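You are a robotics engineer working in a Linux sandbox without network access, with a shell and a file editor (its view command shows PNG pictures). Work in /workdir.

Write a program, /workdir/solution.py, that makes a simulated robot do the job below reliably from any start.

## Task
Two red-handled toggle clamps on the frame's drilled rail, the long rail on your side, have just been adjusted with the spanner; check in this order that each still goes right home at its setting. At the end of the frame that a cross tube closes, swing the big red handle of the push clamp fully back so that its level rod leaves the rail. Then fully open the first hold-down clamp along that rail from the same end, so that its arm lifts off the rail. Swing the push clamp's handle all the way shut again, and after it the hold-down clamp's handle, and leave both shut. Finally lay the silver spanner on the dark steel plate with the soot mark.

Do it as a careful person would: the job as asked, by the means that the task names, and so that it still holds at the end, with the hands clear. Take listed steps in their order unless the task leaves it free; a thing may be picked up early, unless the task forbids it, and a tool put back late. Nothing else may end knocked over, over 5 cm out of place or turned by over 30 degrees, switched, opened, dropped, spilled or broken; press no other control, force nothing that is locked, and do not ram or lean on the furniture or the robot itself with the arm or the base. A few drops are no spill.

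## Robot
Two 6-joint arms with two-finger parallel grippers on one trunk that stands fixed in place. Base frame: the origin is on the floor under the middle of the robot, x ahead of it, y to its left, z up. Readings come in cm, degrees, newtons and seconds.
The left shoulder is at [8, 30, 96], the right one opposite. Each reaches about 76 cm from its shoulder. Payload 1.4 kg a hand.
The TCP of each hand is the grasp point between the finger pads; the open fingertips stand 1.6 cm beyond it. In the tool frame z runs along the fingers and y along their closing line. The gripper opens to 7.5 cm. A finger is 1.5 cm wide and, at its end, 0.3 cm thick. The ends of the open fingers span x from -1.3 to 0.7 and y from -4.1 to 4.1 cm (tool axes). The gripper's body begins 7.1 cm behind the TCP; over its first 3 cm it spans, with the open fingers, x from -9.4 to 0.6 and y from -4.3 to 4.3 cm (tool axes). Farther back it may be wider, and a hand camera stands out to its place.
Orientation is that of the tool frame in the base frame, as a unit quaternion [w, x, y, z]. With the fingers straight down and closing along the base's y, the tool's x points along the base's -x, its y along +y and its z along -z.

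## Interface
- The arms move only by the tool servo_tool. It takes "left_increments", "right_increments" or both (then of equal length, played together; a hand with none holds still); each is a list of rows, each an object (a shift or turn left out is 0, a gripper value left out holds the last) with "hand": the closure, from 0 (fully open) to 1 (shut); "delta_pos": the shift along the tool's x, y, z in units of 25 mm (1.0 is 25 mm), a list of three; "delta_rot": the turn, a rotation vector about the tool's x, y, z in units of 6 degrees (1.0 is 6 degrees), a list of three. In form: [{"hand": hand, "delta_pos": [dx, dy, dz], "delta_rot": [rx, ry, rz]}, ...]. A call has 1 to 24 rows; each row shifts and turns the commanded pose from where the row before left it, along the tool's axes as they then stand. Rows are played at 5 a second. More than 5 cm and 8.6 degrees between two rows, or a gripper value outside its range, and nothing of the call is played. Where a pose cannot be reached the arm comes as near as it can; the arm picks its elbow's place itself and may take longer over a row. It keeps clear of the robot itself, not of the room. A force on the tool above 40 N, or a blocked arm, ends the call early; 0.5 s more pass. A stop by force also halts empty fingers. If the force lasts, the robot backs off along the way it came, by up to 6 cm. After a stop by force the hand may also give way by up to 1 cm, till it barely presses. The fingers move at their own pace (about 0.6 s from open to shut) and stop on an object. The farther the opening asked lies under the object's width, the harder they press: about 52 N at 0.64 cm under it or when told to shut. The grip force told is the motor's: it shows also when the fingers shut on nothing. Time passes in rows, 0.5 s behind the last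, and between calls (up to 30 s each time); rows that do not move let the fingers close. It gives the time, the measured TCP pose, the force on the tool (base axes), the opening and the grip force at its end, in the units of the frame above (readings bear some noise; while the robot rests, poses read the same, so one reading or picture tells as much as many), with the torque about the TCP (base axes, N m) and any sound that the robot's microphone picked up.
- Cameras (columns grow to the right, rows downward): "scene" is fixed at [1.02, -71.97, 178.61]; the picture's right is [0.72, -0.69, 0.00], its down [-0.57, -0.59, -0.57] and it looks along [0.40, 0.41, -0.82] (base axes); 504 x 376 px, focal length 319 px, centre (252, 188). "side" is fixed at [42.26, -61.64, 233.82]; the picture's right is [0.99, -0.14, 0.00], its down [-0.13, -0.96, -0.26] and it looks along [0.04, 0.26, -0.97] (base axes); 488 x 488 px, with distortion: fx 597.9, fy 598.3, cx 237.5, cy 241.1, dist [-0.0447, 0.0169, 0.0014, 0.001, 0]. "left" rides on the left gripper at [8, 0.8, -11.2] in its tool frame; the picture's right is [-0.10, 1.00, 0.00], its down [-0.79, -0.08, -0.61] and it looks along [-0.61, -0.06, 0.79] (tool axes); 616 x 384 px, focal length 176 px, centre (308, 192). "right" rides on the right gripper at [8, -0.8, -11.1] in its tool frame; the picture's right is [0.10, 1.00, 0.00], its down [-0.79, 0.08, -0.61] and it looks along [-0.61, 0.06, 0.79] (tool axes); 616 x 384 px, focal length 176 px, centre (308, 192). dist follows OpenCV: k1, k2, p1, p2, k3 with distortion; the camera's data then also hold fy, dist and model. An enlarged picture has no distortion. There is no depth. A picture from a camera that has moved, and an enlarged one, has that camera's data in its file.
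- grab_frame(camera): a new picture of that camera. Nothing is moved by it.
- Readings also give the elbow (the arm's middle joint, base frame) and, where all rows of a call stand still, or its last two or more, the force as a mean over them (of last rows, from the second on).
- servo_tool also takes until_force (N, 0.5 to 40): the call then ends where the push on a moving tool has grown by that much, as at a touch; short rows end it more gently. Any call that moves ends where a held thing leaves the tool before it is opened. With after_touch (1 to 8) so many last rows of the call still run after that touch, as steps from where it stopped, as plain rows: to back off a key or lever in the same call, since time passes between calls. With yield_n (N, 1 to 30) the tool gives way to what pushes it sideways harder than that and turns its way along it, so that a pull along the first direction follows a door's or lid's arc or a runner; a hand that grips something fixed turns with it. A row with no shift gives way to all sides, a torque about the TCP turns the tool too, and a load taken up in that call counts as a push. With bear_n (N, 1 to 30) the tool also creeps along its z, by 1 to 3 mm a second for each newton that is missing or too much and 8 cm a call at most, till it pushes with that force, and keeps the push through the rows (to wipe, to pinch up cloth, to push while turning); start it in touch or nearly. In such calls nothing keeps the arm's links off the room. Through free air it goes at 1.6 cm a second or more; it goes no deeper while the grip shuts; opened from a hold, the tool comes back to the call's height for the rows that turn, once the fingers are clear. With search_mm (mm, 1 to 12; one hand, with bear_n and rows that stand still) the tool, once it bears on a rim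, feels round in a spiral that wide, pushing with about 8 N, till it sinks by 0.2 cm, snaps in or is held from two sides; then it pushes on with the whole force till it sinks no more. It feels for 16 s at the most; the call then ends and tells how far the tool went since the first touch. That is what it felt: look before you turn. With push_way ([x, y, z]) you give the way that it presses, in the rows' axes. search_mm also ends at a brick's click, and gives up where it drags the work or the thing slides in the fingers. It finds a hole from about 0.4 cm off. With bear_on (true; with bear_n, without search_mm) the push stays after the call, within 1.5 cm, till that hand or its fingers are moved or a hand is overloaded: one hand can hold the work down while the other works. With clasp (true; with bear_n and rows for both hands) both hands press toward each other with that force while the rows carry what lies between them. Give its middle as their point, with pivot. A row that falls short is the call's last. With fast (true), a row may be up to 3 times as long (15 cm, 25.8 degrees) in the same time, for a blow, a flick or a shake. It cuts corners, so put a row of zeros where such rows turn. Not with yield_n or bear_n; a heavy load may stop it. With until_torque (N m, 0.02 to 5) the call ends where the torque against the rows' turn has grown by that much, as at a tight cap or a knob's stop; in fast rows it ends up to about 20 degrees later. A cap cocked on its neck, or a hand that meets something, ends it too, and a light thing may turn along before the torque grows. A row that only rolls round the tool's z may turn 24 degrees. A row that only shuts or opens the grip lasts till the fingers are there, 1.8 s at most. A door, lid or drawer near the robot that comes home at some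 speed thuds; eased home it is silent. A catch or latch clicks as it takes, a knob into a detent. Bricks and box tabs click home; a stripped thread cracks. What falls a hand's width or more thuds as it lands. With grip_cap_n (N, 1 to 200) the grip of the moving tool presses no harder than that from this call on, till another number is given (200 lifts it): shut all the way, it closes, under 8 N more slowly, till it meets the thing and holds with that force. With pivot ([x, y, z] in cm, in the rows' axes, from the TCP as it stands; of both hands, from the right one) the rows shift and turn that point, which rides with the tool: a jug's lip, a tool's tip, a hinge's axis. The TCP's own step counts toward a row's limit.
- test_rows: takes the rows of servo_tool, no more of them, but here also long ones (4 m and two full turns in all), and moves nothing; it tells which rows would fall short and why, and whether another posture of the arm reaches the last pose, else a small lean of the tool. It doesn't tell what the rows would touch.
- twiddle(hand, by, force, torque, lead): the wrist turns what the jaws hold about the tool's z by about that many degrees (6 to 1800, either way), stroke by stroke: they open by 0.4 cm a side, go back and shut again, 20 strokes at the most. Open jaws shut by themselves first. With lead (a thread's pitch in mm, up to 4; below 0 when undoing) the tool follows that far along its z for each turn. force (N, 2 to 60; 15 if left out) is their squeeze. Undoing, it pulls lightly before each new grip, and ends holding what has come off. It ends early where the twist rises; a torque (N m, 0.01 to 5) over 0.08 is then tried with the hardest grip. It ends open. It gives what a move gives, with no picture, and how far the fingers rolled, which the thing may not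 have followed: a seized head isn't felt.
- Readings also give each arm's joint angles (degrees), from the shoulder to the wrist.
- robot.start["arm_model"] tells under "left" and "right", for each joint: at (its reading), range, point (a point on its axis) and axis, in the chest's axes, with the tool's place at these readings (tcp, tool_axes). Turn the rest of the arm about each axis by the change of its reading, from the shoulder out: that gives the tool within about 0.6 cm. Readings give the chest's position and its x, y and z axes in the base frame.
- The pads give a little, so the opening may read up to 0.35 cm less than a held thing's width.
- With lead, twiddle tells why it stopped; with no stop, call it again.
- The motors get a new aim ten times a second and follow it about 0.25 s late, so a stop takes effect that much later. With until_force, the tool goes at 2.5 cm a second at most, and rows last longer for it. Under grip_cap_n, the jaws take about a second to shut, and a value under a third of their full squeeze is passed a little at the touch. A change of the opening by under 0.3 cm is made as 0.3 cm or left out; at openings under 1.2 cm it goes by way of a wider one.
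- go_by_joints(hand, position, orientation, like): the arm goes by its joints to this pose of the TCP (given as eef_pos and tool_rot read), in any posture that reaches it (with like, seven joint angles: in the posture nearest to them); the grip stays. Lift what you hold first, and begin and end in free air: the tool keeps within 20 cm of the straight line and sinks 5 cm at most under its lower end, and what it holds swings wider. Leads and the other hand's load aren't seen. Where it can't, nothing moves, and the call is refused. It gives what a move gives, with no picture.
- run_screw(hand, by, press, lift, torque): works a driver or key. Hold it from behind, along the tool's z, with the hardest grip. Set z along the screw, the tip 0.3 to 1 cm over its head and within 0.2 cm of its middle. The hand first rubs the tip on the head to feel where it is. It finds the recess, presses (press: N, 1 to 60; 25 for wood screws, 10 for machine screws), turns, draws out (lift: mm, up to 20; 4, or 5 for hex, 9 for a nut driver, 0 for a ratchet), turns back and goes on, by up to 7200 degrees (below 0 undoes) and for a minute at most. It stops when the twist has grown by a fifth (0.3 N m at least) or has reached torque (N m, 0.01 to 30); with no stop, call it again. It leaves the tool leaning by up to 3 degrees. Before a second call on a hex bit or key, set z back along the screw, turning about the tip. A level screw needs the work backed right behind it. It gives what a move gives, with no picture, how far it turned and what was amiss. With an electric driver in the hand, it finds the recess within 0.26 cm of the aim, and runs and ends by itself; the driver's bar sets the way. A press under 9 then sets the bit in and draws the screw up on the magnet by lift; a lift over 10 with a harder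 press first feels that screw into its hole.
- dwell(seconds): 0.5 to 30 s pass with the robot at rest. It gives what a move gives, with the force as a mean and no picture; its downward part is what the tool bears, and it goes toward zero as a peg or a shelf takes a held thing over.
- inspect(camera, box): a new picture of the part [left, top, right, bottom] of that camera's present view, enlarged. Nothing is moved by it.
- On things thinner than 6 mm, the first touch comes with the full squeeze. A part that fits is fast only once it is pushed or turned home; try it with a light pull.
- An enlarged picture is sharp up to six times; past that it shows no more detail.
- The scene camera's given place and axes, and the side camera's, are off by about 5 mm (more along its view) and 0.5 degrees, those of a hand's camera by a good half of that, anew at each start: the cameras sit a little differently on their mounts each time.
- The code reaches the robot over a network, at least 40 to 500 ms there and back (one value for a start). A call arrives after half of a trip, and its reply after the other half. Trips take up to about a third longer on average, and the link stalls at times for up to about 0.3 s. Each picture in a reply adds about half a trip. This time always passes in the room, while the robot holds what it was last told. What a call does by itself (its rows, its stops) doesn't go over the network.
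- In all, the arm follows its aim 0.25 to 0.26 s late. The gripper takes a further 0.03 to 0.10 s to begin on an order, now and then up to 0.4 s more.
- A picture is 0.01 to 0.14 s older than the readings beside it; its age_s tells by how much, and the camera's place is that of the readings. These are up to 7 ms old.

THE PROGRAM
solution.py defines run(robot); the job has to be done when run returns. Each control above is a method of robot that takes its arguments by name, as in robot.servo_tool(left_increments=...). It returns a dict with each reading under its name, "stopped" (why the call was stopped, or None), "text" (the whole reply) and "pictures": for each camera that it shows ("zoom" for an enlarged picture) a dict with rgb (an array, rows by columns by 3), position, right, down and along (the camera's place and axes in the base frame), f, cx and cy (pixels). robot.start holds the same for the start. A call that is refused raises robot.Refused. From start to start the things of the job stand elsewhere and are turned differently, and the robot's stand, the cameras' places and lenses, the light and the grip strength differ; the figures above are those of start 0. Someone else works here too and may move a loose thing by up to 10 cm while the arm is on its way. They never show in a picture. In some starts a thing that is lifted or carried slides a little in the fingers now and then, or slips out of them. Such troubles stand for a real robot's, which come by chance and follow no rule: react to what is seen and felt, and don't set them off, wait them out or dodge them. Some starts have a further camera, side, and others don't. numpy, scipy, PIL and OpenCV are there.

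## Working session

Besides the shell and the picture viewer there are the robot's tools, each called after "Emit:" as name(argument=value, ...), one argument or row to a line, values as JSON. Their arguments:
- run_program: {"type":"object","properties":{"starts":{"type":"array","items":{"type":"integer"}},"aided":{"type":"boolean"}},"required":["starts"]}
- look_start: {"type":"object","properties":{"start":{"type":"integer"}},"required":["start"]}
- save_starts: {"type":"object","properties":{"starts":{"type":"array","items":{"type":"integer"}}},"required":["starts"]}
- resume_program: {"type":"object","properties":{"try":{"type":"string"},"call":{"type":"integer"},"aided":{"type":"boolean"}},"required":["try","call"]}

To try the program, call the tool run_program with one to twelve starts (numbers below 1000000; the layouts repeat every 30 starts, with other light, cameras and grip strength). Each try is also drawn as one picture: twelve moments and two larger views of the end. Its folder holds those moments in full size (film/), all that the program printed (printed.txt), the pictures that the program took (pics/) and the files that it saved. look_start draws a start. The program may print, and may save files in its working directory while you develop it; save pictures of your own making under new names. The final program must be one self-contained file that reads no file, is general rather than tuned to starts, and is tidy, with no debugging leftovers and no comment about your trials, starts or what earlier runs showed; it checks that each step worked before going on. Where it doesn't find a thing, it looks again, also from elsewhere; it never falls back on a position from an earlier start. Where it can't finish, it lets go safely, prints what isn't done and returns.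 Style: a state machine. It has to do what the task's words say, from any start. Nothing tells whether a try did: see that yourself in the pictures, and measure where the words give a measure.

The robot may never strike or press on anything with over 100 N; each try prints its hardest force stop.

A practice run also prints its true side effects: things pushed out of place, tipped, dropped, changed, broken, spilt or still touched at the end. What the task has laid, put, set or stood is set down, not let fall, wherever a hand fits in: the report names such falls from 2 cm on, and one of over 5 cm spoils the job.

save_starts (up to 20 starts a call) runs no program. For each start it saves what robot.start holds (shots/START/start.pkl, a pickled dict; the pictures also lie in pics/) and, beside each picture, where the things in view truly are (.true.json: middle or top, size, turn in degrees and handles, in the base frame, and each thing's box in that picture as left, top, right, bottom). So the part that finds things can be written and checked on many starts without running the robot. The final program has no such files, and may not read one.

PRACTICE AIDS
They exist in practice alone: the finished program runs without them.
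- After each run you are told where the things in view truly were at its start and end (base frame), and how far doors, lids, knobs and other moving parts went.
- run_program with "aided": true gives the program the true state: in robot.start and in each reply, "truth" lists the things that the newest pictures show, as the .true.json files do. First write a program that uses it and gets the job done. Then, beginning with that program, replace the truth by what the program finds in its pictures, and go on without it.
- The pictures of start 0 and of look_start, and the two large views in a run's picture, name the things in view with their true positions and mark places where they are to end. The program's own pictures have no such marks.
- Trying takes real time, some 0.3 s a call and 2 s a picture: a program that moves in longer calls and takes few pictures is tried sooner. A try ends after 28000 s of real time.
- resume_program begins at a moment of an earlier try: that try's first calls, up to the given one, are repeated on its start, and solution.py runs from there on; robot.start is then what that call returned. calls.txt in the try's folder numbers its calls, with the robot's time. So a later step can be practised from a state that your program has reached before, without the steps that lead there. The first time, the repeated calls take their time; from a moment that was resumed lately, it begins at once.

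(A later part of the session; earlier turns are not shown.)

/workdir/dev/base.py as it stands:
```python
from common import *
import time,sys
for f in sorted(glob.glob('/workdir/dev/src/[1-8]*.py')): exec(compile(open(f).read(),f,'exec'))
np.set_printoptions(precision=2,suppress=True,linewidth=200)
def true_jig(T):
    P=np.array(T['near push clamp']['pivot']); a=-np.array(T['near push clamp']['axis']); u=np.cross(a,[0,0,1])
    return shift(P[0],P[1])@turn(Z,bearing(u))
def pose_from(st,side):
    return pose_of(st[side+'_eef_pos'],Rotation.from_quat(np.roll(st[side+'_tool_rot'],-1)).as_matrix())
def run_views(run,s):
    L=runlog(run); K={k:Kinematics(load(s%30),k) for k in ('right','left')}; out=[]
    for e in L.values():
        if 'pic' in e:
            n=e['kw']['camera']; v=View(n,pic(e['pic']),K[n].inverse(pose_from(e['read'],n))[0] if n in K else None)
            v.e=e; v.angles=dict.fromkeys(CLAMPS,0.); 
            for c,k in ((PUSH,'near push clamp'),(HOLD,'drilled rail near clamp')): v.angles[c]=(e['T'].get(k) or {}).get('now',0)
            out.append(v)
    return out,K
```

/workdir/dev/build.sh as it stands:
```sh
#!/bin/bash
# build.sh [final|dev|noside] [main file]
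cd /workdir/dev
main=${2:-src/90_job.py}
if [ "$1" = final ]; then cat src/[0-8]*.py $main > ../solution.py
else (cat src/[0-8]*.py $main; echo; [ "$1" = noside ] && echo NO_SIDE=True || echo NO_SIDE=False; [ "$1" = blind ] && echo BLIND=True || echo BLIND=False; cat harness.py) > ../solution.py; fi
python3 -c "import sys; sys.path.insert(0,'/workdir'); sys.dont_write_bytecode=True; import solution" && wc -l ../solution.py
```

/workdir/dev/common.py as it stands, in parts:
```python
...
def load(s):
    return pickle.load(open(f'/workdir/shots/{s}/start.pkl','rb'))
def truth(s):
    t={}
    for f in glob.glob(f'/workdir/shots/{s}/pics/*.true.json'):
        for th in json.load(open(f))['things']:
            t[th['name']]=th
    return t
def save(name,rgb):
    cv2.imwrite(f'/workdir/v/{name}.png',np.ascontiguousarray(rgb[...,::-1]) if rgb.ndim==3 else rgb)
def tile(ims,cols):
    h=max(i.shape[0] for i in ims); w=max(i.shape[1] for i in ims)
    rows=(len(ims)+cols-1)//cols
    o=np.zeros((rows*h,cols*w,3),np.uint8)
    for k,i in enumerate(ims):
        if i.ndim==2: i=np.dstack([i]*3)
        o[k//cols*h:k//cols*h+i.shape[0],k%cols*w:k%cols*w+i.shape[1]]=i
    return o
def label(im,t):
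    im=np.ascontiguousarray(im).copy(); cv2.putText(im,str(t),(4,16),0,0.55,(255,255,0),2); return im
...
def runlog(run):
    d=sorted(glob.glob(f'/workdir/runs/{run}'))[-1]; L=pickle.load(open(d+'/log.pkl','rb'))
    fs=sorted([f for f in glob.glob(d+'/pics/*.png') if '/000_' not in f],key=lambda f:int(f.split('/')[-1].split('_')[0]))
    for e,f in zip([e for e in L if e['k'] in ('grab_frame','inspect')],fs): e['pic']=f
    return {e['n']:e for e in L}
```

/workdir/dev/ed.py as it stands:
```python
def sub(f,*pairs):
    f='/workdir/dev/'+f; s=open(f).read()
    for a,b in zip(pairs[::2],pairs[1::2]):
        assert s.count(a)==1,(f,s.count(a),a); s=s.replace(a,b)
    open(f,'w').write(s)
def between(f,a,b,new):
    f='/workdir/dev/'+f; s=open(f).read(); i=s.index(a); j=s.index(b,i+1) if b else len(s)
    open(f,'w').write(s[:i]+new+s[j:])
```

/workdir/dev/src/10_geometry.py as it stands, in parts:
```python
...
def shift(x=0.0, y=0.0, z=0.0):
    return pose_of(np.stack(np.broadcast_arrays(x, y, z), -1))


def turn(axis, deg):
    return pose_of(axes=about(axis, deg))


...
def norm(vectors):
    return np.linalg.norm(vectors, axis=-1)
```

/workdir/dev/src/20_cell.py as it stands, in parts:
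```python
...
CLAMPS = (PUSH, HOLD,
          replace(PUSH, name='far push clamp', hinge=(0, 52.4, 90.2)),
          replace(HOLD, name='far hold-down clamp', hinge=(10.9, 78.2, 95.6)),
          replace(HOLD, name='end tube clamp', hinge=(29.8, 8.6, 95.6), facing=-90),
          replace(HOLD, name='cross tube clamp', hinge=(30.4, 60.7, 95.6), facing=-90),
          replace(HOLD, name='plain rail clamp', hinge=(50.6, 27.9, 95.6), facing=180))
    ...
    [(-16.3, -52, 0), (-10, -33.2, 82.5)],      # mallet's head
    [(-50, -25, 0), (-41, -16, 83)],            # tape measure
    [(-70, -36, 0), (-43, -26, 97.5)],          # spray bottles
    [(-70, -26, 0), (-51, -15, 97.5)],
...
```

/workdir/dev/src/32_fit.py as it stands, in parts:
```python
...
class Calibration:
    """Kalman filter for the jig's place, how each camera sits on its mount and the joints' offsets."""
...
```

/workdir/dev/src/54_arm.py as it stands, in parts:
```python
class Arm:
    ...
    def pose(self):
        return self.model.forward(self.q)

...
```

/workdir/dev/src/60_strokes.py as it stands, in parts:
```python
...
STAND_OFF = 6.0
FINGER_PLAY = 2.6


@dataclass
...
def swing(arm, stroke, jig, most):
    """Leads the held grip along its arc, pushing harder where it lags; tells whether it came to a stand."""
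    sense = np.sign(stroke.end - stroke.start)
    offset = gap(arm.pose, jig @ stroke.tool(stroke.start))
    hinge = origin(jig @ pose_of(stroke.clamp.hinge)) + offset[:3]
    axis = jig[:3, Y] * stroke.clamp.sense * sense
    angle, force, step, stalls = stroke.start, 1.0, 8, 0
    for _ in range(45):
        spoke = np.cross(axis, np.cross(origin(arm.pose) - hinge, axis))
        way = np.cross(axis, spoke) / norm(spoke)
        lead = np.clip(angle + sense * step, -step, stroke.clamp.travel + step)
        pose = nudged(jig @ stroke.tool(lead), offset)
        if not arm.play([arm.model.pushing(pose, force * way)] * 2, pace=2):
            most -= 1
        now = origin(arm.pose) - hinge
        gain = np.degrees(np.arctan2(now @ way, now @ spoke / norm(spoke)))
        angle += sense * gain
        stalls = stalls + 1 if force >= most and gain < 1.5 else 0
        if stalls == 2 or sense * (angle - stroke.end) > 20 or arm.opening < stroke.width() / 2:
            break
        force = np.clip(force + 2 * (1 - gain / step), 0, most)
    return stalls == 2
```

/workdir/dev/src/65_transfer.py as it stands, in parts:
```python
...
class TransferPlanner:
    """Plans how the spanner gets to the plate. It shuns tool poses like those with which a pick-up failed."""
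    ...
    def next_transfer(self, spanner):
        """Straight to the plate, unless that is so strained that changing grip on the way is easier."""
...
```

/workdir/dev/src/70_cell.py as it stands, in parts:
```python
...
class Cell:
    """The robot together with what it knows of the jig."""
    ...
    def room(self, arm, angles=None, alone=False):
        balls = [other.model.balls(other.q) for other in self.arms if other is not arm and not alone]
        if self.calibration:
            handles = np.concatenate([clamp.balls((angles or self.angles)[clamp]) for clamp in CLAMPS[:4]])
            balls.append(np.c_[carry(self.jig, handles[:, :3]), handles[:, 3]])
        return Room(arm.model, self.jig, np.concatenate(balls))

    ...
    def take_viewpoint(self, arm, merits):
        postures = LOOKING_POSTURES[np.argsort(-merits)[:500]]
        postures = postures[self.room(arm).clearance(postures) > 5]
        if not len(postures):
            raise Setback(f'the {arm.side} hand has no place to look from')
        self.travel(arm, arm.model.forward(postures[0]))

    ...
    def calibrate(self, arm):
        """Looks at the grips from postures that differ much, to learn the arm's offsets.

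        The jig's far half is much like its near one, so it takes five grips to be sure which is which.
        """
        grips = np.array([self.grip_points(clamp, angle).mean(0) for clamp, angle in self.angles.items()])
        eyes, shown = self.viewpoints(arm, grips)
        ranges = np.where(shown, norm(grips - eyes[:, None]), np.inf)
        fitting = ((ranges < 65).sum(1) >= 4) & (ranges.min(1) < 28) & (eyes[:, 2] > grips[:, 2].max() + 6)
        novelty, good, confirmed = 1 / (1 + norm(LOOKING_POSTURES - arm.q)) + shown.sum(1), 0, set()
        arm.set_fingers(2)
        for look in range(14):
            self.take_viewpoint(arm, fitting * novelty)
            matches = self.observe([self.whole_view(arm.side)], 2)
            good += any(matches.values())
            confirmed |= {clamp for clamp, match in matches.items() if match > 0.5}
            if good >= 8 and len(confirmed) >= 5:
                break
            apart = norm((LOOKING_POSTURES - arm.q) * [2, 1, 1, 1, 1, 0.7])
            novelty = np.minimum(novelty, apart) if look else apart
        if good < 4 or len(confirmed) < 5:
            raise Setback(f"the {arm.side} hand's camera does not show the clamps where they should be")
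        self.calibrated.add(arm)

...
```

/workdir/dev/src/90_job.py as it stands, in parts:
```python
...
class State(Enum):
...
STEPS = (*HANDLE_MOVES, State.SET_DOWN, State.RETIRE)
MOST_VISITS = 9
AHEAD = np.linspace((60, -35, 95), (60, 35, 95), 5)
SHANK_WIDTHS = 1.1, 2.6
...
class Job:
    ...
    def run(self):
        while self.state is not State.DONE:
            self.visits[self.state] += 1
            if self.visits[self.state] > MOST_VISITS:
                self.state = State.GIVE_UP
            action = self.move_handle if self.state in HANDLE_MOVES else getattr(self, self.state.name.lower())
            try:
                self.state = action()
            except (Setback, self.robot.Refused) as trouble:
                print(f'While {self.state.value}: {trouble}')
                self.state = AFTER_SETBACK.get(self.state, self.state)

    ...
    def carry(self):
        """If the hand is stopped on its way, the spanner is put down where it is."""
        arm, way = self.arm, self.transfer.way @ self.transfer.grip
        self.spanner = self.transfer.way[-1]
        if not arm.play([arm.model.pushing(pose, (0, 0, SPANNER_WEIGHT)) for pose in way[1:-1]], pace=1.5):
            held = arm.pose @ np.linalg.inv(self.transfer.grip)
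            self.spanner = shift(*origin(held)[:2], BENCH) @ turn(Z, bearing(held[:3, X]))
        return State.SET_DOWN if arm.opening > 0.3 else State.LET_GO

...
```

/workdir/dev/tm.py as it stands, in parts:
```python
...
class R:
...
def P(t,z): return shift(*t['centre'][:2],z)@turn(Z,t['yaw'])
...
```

Emit:
run_program(
  starts=[2106,9014],
  aided=true,
)

```text
start 2106: the program ran to its end; ended at 461 s after 259 calls; force stops 0; side effects: none; picture: runs/027_start2106/film.png
truly, at the start (base frame, cm): near push clamp middle [65.7, -32.6, 95.4], turned to -0.0 degrees (shut 0.0, open 115.0); drilled rail near clamp middle [66.3, -4.6, 96.2], turned to -0.0 degrees (shut 0.0, open 62.0); spanner middle [30.3, -52.8, 76.4], turned 92.0 degrees; wide test plate middle [55.8, -52.8, 76.2], turned -27.0 degrees; far push clamp middle [65.7, 19.8, 95.4], turned to -0.0 degrees (shut 0.0, open 115.0); near push clamp plunger middle [68.4, -32.6, 91.2], slid to 0.04 (shut 0.0, open 3.0); far push clamp plunger middle [68.4, 19.8, 91.2], slid to 0.04 (shut 0.0, open 3.0); drilled rail far clamp middle [66.3, 45.6, 96.2], turned to -0.0 degrees (shut 0.0, open 62.0); tape measure middle [13.0, -53.0, 79.3], turned 30.0 degrees; drilled steel rail middle [76.6, 40.5, 91.0], turned 0.0 degrees; drilled rail far clamp bar middle [75.4, 45.6, 96.7], turned to 0.0 degrees (shut 0.0, open 90.0); anti-spatter spray trigger middle [4.9, -53.0, 94.0], turned to -0.0 degrees (shut 0.0, open 20.0); rubber mallet middle [32.0, -71.0, 78.9], turned 0.0 degrees; degreaser spray trigger middle [13.1, -63.5, 94.0], turned to -0.0 degrees (shut 0.0, open 20.0); drilled rail near clamp bar middle [75.1, -4.6, 96.2], turned to 0.0 degrees (shut 0.0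, open 90.0)
truly, at the end (base frame, cm): near push clamp middle [65.7, -32.6, 95.4], turned to -0.0 degrees (shut 0.0, open 115.0); drilled rail near clamp middle [66.3, -4.6, 96.2], turned to -0.0 degrees (shut 0.0, open 62.0); spanner middle [55.0, -52.1, 76.8], turned 142.0 degrees; wide test plate middle [55.8, -52.8, 76.2], turned -27.0 degrees; degreaser spray trigger middle [13.1, -63.5, 94.0], turned to -0.0 degrees (shut 0.0, open 20.0); anti-spatter spray trigger middle [4.9, -53.0, 94.0], turned to -0.0 degrees (shut 0.0, open 20.0); degreaser spray middle [10.0, -63.5, 87.2], turned -180.0 degrees; anti-spatter spray middle [2.0, -54.0, 87.2], turned -160.0 degrees; tape measure middle [13.0, -53.0, 79.3], turned 30.0 degrees; drilled rail far clamp middle [66.3, 45.6, 96.2], turned to -0.0 degrees (shut 0.0, open 62.0); shop rag middle [7.2, -77.7, 76.3], its own corners [[0.0, -85.7, 76.3], [14.8, -84.8, 76.3], [14.2, -70.1, 76.6], [-0.5, -70.9, 76.3]], 100% lying open
truly, parts that move: near push clamp turns from 0 (shut) to 115 (open) degrees: -0 at the start, -0 to 115 on the way, -0 at the end; drilled rail near clamp turns from 0 (shut) to 62 (open) degrees: -0 at the start, -0 to 62 on the way, -0 at the end; far push clamp turns from 0 (shut) to 115 (open) degrees: -0 at the start, -0 to -0 on the way, -0 at the end; near push clamp plunger slides from 0 (shut) to 30 (open) mm: 0.4 at the start, 0.4 to 30 on the way, 0.4 at the end; far push clamp plunger slides from 0 (shut) to 30 (open) mm: 0.4 at the start, 0.4 to 0.4 on the way, 0.4 at the end; drilled rail far clamp turns from 0 (shut) to 62 (open) degrees: -0 at the start, -0 to -0 on the way, -0 at the end; drilled rail far clamp bar turns from 0 (shut) to 90 (open) degrees: 0 at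 the start, 0 to 0 on the way, 0 at the end; anti-spatter spray trigger turns from 0 (shut) to 20 (open) degrees: -0 at the start, -0 to -0 on the way, -0 at the end

start 9014: the program ran to its end; ended at 541 s after 307 calls; force stops 2, the hardest at 40 N; side effects: none; picture: runs/027_start9014/film.png
truly, at the start (base frame, cm): near push clamp middle [60.7, -27.6, 95.4], turned to -0.0 degrees (shut 0.0, open 115.0); drilled rail near clamp middle [61.3, 0.4, 96.2], turned to -0.0 degrees (shut 0.0, open 62.0); spanner middle [24.7, -47.7, 76.5], turned 37.0 degrees; wide test plate middle [63.8, -42.9, 76.2], turned 28.0 degrees; far push clamp middle [60.7, 24.8, 95.4], turned to -0.0 degrees (shut 0.0, open 115.0); near push clamp plunger middle [63.4, -27.6, 91.2], slid to 0.04 (shut 0.0, open 3.0); far push clamp plunger middle [63.4, 24.8, 91.2], slid to 0.04 (shut 0.0, open 3.0); drilled rail far clamp middle [61.3, 50.6, 96.2], turned to -0.0 degrees (shut 0.0, open 62.0); drilled steel rail middle [71.6, 45.5, 91.0], turned 0.0 degrees; rubber mallet middle [27.0, -66.0, 78.9], turned 0.0 degrees; tape measure middle [8.0, -48.0, 79.3], turned 30.0 degrees; drilled rail far clamp bar middle [70.4, 50.6, 96.7], turned to 0.0 degrees (shut 0.0, open 90.0); long flat bar middle [54.0, -66.0, 76.3], turned -3.0 degrees; degreaser spray trigger middle [8.1, -58.5, 94.0], turned to -0.0 degrees (shut 0.0, open 20.0); drilled rail near clamp bar middle [70.1, 0.4, 96.2], turned to 0.0 degrees (shut 0.0, open 90.0); plain cross tube middle [83.6, 24.8, 91.0], turned 0.0 degrees
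truly, at the end (base frame, cm): near push clamp middle [60.7, -27.6, 95.4], turned to -0.0 degrees (shut 0.0, open 115.0); drilled rail near clamp middle [61.3, 0.4, 96.2], turned to -0.0 degrees (shut 0.0, open 62.0); spanner middle [63.7, -42.7, 76.9], turned 177.0 degrees; wide test plate middle [63.8, -42.9, 76.2], turned 28.0 degrees; near push clamp plunger middle [63.4, -27.6, 91.2], slid to 0.04 (shut 0.0, open 3.0); drilled rail far clamp middle [61.3, 50.6, 96.2], turned to -0.0 degrees (shut 0.0, open 62.0); far push clamp middle [60.7, 24.8, 95.4], turned to -0.0 degrees (shut 0.0, open 115.0); degreaser spray trigger middle [8.1, -58.5, 94.0], turned to -0.0 degrees (shut 0.0, open 20.0)
truly, parts that move: near push clamp turns from 0 (shut) to 115 (open) degrees: -0 at the start, -0 to 115 on the way, -0 at the end; drilled rail near clamp turns from 0 (shut) to 62 (open) degrees: -0 at the start, -0 to 62 on the way, -0 at the end; far push clamp turns from 0 (shut) to 115 (open) degrees: -0 at the start, -0 to -0 on the way, -0 at the end; near push clamp plunger slides from 0 (shut) to 30 (open) mm: 0.4 at the start, 0.4 to 30 on the way, 0.4 at the end; far push clamp plunger slides from 0 (shut) to 30 (open) mm: 0.4 at the start, 0.4 to 0.4 on the way, 0.4 at the end; drilled rail far clamp turns from 0 (shut) to 62 (open) degrees: -0 at the start, -0 to -0 on the way, -0 at the end; drilled rail far clamp bar turns from 0 (shut) to 90 (open) degrees: 0 at the start, 0 to 0 on the way, 0 at the end; degreaser spray trigger turns from 0 (shut) to 20 (open) degrees: -0 at the start, -0 to -0 on the way, -0 at the end
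```

```bash
cd /workdir/dev; python3 sm.py 027 | grep -v "^ *$"; grep -v "^ *$" /workdir/runs/027_start2106/printed.txt | cut -c1-150 | head -18;  grep -v "^ *$" /workdir/runs/027_start9014/printed.txt | cut -c1-170 | grep -B3 -A2 -i "force"; python3 - <<'E'
from base import *
L=runlog('027_start9014')
ns=[n for n,e in L.items() if 'force on' in e['text']]
for n in range(ns[0]-4,ns[-1]+3):
    r=L[n]['read']; print(n,r['right_eef_pos'],r['right_wrist_force'],r['right_joint angles'])
E
```

```text
2106: rP>115 rH>17 rHb>62 rP>-0 rH>6 rH>-0 p.72 p.81 P.79 s.01 s.78 S.78 T[c0.25 l22 o0.0 s0] S.69 S.69 z-0. S.54 S.54 pick>C1.68 carr>S1.68 z0. set_>L P.64 S.77 calls 259 time 460.4 cpu 27
9014: rP
     [65] stopped in row 3 (right hand): the force on the tool passed its limit at 40 N (the readings are from after the stop); the c
     [66] stopped in row 7 (right hand): the force on the tool passed its limit at 40 N (the readings are from after the stop); the c
>115 rH>7 rH>62 rP>-0 rH>6 rH>-0 p.35*3 p.75*3 P.74*3 s.61*3 s.78 S.65*4 T[c1.05 l30 o2.0 s22] S.43*3 S.43*3 z0.4 S.49*4 S.58*6
   While picking up the spanner: the fingers hold the spanner at the wrong place
 P.74*3 S.68*4 T[c0.39 l0 o0.0 s0] S.72*4 S.72*4 z0.4 S.45*4 S.45*4 pick>C1.69
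     [257] stopped in row 7 (right hand): the held thing left the tool; the commanded pose is now the measured one []
 carr>L0.0 P.77*3 S.94 T[c0.40 l30 o2.0 s0] S.67*3 S.67*3 z0.2 S.53 S.59*3 pick>C1.72 carr>S1.72 z0.1 set_>L P.63*3 S.73 calls 307 time 540.8 cpu 43
  [15] obs right .0 .8 .8 .0 .9 .9 .0 [ 58.75 -32.21   0.13]
  [18] obs right .0 .8 .9 .6 .0 .8 .0 [ 58.51 -32.2    0.15]
  [21] obs right .0 .9 .8 .7 .4 .9 .0 [ 58.51 -32.09   0.14]
  [24] obs right .0 .6 .9 .5 .0 .8 .1 [ 58.5  -32.08   0.13]
  [28] obs right .0 .8 .9 .7 .0 .8 .0 [ 58.47 -32.07   0.13]
  [32] obs right .0 .6 .9 .5 .0 .8 .1 [ 58.47 -32.08   0.13]
  [35] obs right .0 .8 .9 .0 .9 .9 .0 [ 58.47 -32.1    0.13]
  [37] obs right .0 .8 .9 .0 .9 .9 .0 [ 58.48 -32.13   0.13]
[37] t104 cal right [ 58.48 -32.13   0.13] [ 0.2  0.  -0.5 -0.3 -0.3 -0.3  0.  -0.1  0.5 -0.8 -0.8  1.7]
  [38] obs scene .9 .0 .0 .0 .0 .0 .0 [ 58.46 -32.13   0.14]
  [39] obs scene .0 1.0 .0 .0 .0 .0 .0 [ 58.45 -32.14   0.13]
  [40] obs side 1.0 .0 .0 .0 .0 .0 .0 [ 58.45 -32.13   0.14]
  [41] obs side .0 1.0 .0 .0 .0 .0 .0 [ 58.45 -32.17   0.1 ]
[41] t104 right push clamp 0.0 115 h 0 roll 0 (30, 30)
  [45] obs right .9 .0 .0 .0 .7 .4 .6 [ 58.4  -32.27   0.11]
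  [49] hold True 1.15 32.2 true -0.0
  swing 3/1.1 7/1.1 11/1.1 17/1.1 23/1.1 30/1.1 36/1.1 44/1.1 51/1.1 58/1.1 65/1.1 72/1.1 78/1.1 84/1.1 90/1.1 98/1.1 110/1.1 115/1.1 115/1.1 115/1.1 
  [77] angle scene 115.7+-0.2 m 0.95 true 115.0
[37] t79 right push clamp 0.0 115 h 0 roll 0 (30, 30)
  [41] obs right .9 .0 .0 .0 .7 .5 .5 [ 51.51 -27.79  -0.38]
  [45] hold True 1.14 34.0 true -0.0
  [65] stopped in row 3 (right hand): the force on the tool passed its limit at 40 N (the readings are from after the stop); the commanded pose is now the measured one []
  [66] stopped in row 7 (right hand): the force on the tool passed its limit at 40 N (the readings are from after the stop); the commanded pose is now the measured one []
  swing 3/1.1 7/1.1 13/1.1 19/1.1 26/1.1 31/1.1 37/1.1 44/1.1 49/1.1 54/1.1 60/1.1 66/1.1 70/1.1 74/1.1 77/1.1 82/1.1 87/1.1 93/1.1 106/1.1 115/1.1 115/1.1 115/1.1 115/1.
  [73] angle scene 115.8+-0.3 m 0.95 true 115.0
61 [45.17, -27.2, 105.59] [-2.3, 0.9, 11.1] [6.9, -19.2, 0.0, 129.5, 0.2, 97.3, 2.2]
62 [44.04, -27.13, 104.69] [-3.1, 0.0, 12.9] [7.3, -21.5, 0.0, 132.5, 0.1, 97.5, 2.5]
63 [42.88, -27.15, 103.54] [-7.2, 0.4, 15.2] [7.6, -23.6, 0.0, 135.7, -0.1, 97.8, 2.6]
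64 [40.98, -27.2, 101.13] [-13.9, 0.5, 15.4] [7.9, -25.8, 0.0, 139.5, 1.8, 97.7, 3.1]
65 [40.11, -27.2, 99.93] [-1.8, 0.6, 3.4] [8.4, -27.6, 0.0, 143.4, -0.5, 98.4, 3.1]
66 [40.23, -27.25, 99.67] [-2.2, 1.3, 3.7] [8.4, -28.6, 0.0, 147.5, -7.2, 98.7, 2.7]
67 [40.18, -27.2, 98.51] [-23.8, -0.6, 20.3] [8.2, -27.3, 0.0, 148.5, -8.1, 98.0, 3.1]
68 [40.32, -27.22, 98.38] [-20.5, 0.6, 20.1] [8.1, -26.8, 0.0, 148.5, -8.6, 97.9, 3.0]
```

```bash
cd /workdir/dev; cat > pf.py <<'E'
from common import *
import sys
d=f'/workdir/runs/{sys.argv[1]}'; C=[l.split() for l in open(d+'/calls.txt') if l.split()[-1] in('grab_frame','inspect')]
fs=sorted([f for f in glob.glob(d+'/pics/*.png') if '/000_' not in f],key=lambda f:int(f.split('/')[-1].split('_')[0]))
ims=[]
for c,f in zip(C,fs):
    if float(sys.argv[2])<=float(c[1])<=float(sys.argv[3]):
        im=cv2.imread(f)[...,::-1]; s=min(240/im.shape[1],160/im.shape[0]); ims.append(label(cv2.resize(im,None,fx=s,fy=s,interpolation=cv2.INTER_AREA),f'{c[0]} {float(c[1]):.0f}s'))
save('p',tile(ims,6)); print(len(C),len(fs),len(ims))
E
python3 pf.py 026_start2106 520 780
```

```text
113 113 37
```

View /workdir/v/p.png

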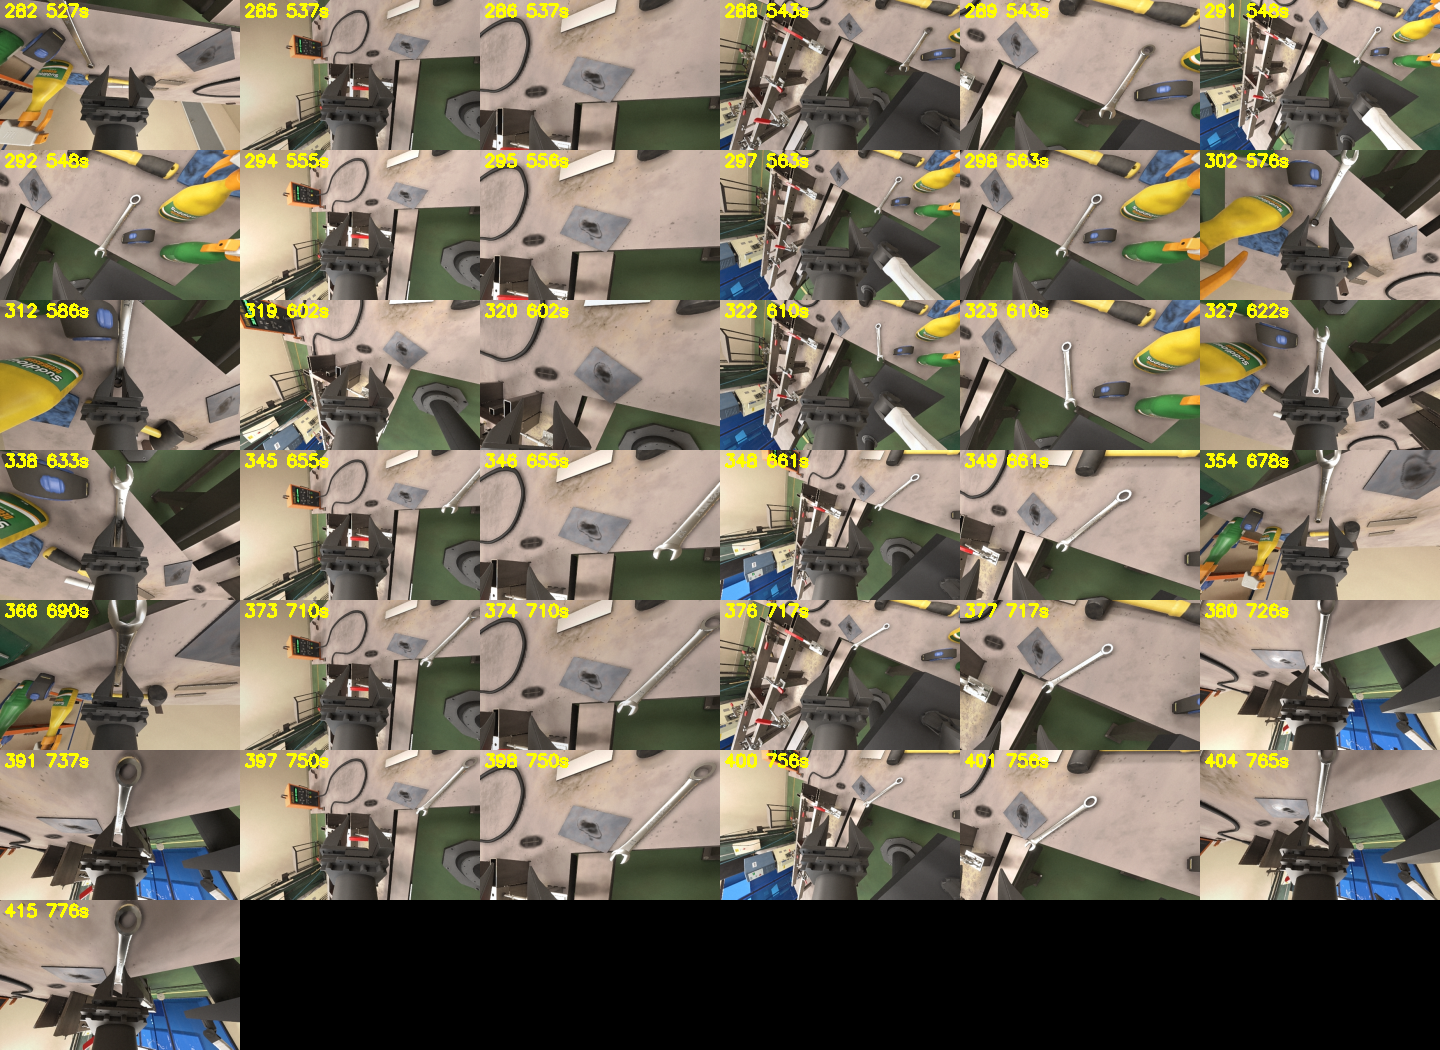

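```bash
cd /workdir/runs; grep -c "left the tool" 0*/printed.txt | grep -v ":0"; ls -d 0*/ | wc -l; grep -l "pick_up>" 0*/printed.txt | wc -l; grep -E "touch|pick_up|carry>|transfer" 027_start9014/printed.txt | cut -c1-150; cd ../dev; python3 - <<'E'
from base import *
L=runlog('027_start9014')
for n in range(244,259):
    e=L[n]; r=e['read']; print(n,e['k'][:5],r['right_eef_pos'],r['right_wrist_force'],r['right_grip_width'],r['right_grasp_force'],e['T']['spanner']['centre'])
import re
for d in sorted(glob.glob('/workdir/runs/026_*')):
    s=''.join({'s':'.','g':'G','i':'i'}[l.split()[-1][0]] for l in open(d+'/calls.txt')); print(d[23:],s[-62:])
E
```

```text
006_start18/printed.txt:2
008_start7/printed.txt:1
024_start35/printed.txt:1
027_start9014/printed.txt:1
88
52
[216] t359 transfer c1.05 lean 30.0 off 2.0 skew 22.0 to [ 60.8 -43.2  76.4] 180.0
  [228] touch [-0.3 -0.1  0.4] [78.86, 78.7, 78.63, 78.55, 78.63] ([24.7, -47.7, 76.5], 37.0, 1)
[241] t415 transfer c0.39 lean 0.0 off 0.0 skew 0.0 to [ 44.7 -53.2  76. ] 140.0
  [253] touch [-0.  -0.1  0.4] [78.28, 78.23, 78.17, 78.13, 78.18] ([24.8, -48.5, 76.5], 61.0, 1)
[255] pick_up>CARRY [ 21.  -49.   76.4] w 1.69 ([24.5, -48.3, 76.5], 60.0, 1)
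[257] carry>LET_GO [ 44.  -53.3  77.7] w 0.0 ([45.4, -52.1, 76.5], 141.0, 1)
[267] t471 transfer c0.40 lean 30.0 off 2.0 skew 0.0 to [ 61.  -43.   76.4] 177.0
  [279] touch [ 0.  -0.2  0.2] [79.62, 79.55, 79.45, 79.4, 79.45] ([45.4, -52.1, 76.5], 141.0, 1)
[281] pick_up>CARRY [ 41.6 -51.4  76.3] w 1.72 ([45.8, -51.8, 76.5], 141.0, 1)
[283] carry>SET_DOWN [ 58.9 -43.   78.8] w 1.72 ([62.9, -42.8, 79.1], 177.0, 0)
  [294] touch [ 0.7 -0.1  0.1] [79.98, 79.93, 79.87, 79.86, 79.91] ([63.7, -42.7, 76.9], 177.0, 1)
244 servo [21.77, -52.03, 83.19] [-3.4, 3.8, 0.8] 4.44 0.0 [24.8, -48.5, 76.5]
245 grab_ [21.77, -52.03, 83.19] [-3.4, 3.8, 0.8] 4.44 0.0 [24.8, -48.5, 76.5]
246 servo [22.48, -52.01, 79.42] [-1.4, 0.3, 2.4] 4.44 0.0 [24.8, -48.5, 76.5]
247 servo [22.44, -52.01, 78.99] [-0.3, -0.2, 3.4] 4.44 0.0 [24.8, -48.5, 76.5]
248 servo [22.47, -51.95, 78.64] [-0.8, -0.1, 1.0] 4.44 0.0 [24.8, -48.5, 76.5]
249 servo [22.5, -51.99, 78.28] [-1.1, 0.0, 3.5] 4.44 0.1 [24.8, -48.5, 76.5]
250 servo [22.46, -52.03, 78.23] [-2.4, 2.7, 8.4] 4.44 0.0 [24.8, -48.5, 76.5]
251 servo [22.45, -52.06, 78.17] [-2.8, 3.1, 12.2] 4.42 0.1 [24.8, -48.5, 76.5]
252 servo [22.46, -52.04, 78.13] [-3.8, 1.0, 15.4] 4.42 0.1 [24.8, -48.5, 76.5]
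253 servo [22.46, -52.05, 78.18] [-2.8, 2.0, 10.5] 4.42 0.0 [24.8, -48.5, 76.5]
254 servo [22.51, -52.05, 78.21] [-3.2, 1.2, 11.1] 1.69 56.9 [24.5, -48.3, 76.5]
255 grab_ [22.51, -52.05, 78.21] [-3.2, 1.2, 11.1] 1.69 56.9 [24.5, -48.3, 76.5]
256 servo [37.8, -51.89, 79.3] [-7.5, 4.4, 0.0] 1.69 57.7 [37.6, -49.6, 77.7]
257 servo [47.1, -54.66, 79.61] [4.3, -3.3, 0.3] 0.0 42.9 [45.4, -52.1, 76.5]
258 servo [47.09, -54.65, 79.6] [1.8, -2.5, 0.3] 0.0 43.6 [45.4, -52.1, 76.5]
12015 ..........iiii..Giii..Gi..G..........G.................Gi.Gi..
1202 .........iiii..Gi..ii.Gi...G...........G..............Gi.Gi...
15016 Gi.............iiii.Giii.Gi..G.........G...............Gi.Gi..
1504 ...........iiii..Giii.Gi....G.........G...............Gi.Gi...
2106 Gi..G..........G.....Gi.Gi..G..........G...............Gi.Gi..
3307 ........ii..ii..Gi..ii.Gi..G.........G................Gi.Gi...
4209 .Gi.............iiii..Giii.Gi..G........G..............Gi.Gi..
5110 ............iiii..Giii..Gi...G..........G..............Gi.Gi..
6311 ........iiii.Giii..Gi....G..........G.................Gi.Gi...
7212 ............iiii..Giii.Gi..G.........G................Gi.Gi...
8113 ...........iiii..Gi..ii.Gi..G..........G...............Gi.Gi..
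9014 .........iiii..Giii.Gi....G........G..................Gi.Gi...
```

```bash
cd /workdir/dev; python3 - <<'E'
from ed import *
sub('src/60_strokes.py',
"        lead = np.clip(angle + sense * step, -step, stroke.clamp.travel + step)\n",
"        lead = np.clip(angle + sense * step, -step, stroke.clamp.travel + np.degrees(OVERRUN / norm(spoke)))\n",
"FINGER_PLAY = 2.6\n","FINGER_PLAY = 2.6\nOVERRUN = 0.75  # how far the hand aims beyond a handle's open stop\n")
sub('src/70_cell.py',
"""            self.take_viewpoint(arm, fitting * novelty)
""","""            wanted = [clamp not in confirmed and len(confirmed) < 5 and look > 3 for clamp in CLAMPS]
            self.take_viewpoint(arm, fitting * novelty * (1 + 2 * (ranges[:, wanted] < 40).any(1)))
""")
sub('src/90_job.py',
"MOST_VISITS = 9\n",
"SPANNER_STATES = State.SURVEY_BENCH, State.PICK_UP, State.CARRY, State.SET_DOWN, State.LET_GO\nMOST_VISITS = {state: 24 if state in SPANNER_STATES else 9 for state in State}\n",
"> MOST_VISITS:","> MOST_VISITS[self.state]:",
"""        \"\"\"If the hand is stopped on its way, the spanner is put down where it is.\"\"\"
        arm, way = self.arm, self.transfer.way @ self.transfer.grip
""","""        \"\"\"Heights count from where the bench was felt. If the hand is stopped, the spanner is put down there.\"\"\"
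        arm, way = self.arm, self.transfer.way @ self.transfer.grip
        way = shift(z=arm.pose[2, 3] - way[0, 2, 3]) @ way
""")
E
time timeout 560 python3 tm.py sp:8
```

```text
sp 240 fail 2 two 27.0 clr<1.2 18 short [218  21   1]
[[   0.     9.     0.     0.     0.    19.   -56.    90.4   67.5  -46.3]
 [   0.     1.9    1.     0.5    0.    21.   -48.2   97.7   67.5  -46.3]
 [   2.     2.9    0.     0.3    0.    41.   -58.7 -162.1   56.8  -47.6]
 [   4.     1.4    0.     0.5    0.    17.   -56.1  -90.1   45.   -52. ]
 [   4.     2.2    0.     0.     0.    15.4  -51.  -123.8   45.   -52. ]
 [   4.     1.4    0.     0.2    0.    17.3  -54.5  -94.8   45.   -52. ]
 [   5.     1.2    1.     1.1    1.    66.   -25.7 -113.6   75.    -8.8]
 [   5.     1.7    0.     2.4    2.    64.1  -26.4 -136.4   75.    -8.8]
 [  11.     1.     0.     1.     0.    19.2  -48.6 -135.4   56.4  -59.8]
 [  12.     1.6    0.     0.6    0.    34.6  -57.8 -159.4   61.   -41.4]
 [  21.     1.4    0.     0.9    0.    59.4  -36.6  -25.7   73.3  -19.9]
 [  21.     1.3    0.     0.6    0.    58.7  -33.9    3.1   73.3  -19.9]
 [  21.     1.2    0.     0.9    0.    59.5  -33.8    3.4   73.3  -19.9]
 [  25.     3.6    0.     0.6    0.    11.1  -40.3  134.6   39.2  -46.1]
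 [  25.     2.4    0.     1.1    0.    13.   -42.4  138.1   39.2  -46.1]
 [  25.     1.6    0.     1.2    0.    11.4  -46.7  113.3   39.2  -46.1]
 [  26.     9.     0.     0.     0.    52.7  -40.1  132.5   75.   -13.3]
 [  27.     2.5    0.     0.5    0.    21.   -51.    83.1   62.7  -51.4]
 [  27.     1.4    1.     1.1    0.    19.8  -47.3  110.2   62.7  -51.4]
 [  27.     1.     0.     1.2    0.    25.7  -53.1  119.2   62.7  -51.4]
 [  28.     1.8    0.     0.6    0.    43.2  -57.9 -169.3   67.4  -51.4]]
real	3m30.017s
user	6m16.068s
sys	0m20.724s
```

```bash
cd /workdir/dev; cat > tt.py <<'E'
from tm import *
import base
def job2(a):
    s,x,y,yaw=a; T=truth(s); J=true_jig(T)
    c=Cell(R(load(s))); c.calibration=Calibration(J,[],{}); c.arms[1].joints=np.array([30,-35,110,45,0,0.]); room=c.room(c.arms[0])
    try: return round(float(TransferPlanner(room,P(T['wide test plate'],76),[]).next_transfer(shift(x,y,76)@turn(Z,yaw)).cost),1)
    except Setback: return 9
A=[(0,19+dx,-56,90.4+d) for dx in(-.7,0,.7) for d in(-8,0,8)]+[(26,52.7+dx*.7,-40.1+dx*.7,132.5+d) for dx in(-.7,0,.7) for d in(-8,0,8)]
print(Pool(2).map(job2,A))
E
python3 -c "
from common import *
for k in('tape measure','degreaser spray'): print(truth(0)[k]['size'])"; python3 tt.py; python3 - <<'E'
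from ed import *
sub('src/20_cell.py',"    [(-50, -25, 0), (-41, -16, 83)],            # tape measure\n    [(-70, -36, 0), (-43, -26, 97.5)],",
"    [(-50, -25, 0), (-43, -18, 82.5)],          # tape measure\n    [(-46, -22, 0), (-41.3, -17, 82.5)],\n    [(-70, -36, 0), (-43.2, -28, 97.5)],")
E
python3 tt.py
```

```text
[7.2, 3.2, 6.7]
[9, 9, 9, 9, 9, 9, 6.9, 9, 5.4, 9, 9, 9, 7.9, 9, 9, 7.1, 9, 9]
[9, 9, 4.9, 7.7, 4.6, 3.5, 2.8, 2.9, 3.0, 8.0, 9, 9, 7.7, 9, 9, 6.0, 3.0, 3.2]Traceback (most recent call last):
  File "<string>", line 3, in <module>
    for k in('tape measure','degreaser spray'): print(truth(0)[k]['size'])
                                                      ~~~~~~~~^^^
KeyError: 'degreaser spray'
```

```bash
cd /workdir/dev; ./build.sh final; awk 'length>120{print FILENAME": "FNR}' ../solution.py; cp ../solution.py final_028.py; python3 -c "print([(n,n%30) for n in (30005,33021,36026,39025,42000,45001,48003,51008)])"
```

```text
1436 ../solution.py
[(30005, 5), (33021, 21), (36026, 26), (39025, 25), (42000, 0), (45001, 1), (48003, 3), (51008, 8)]
```

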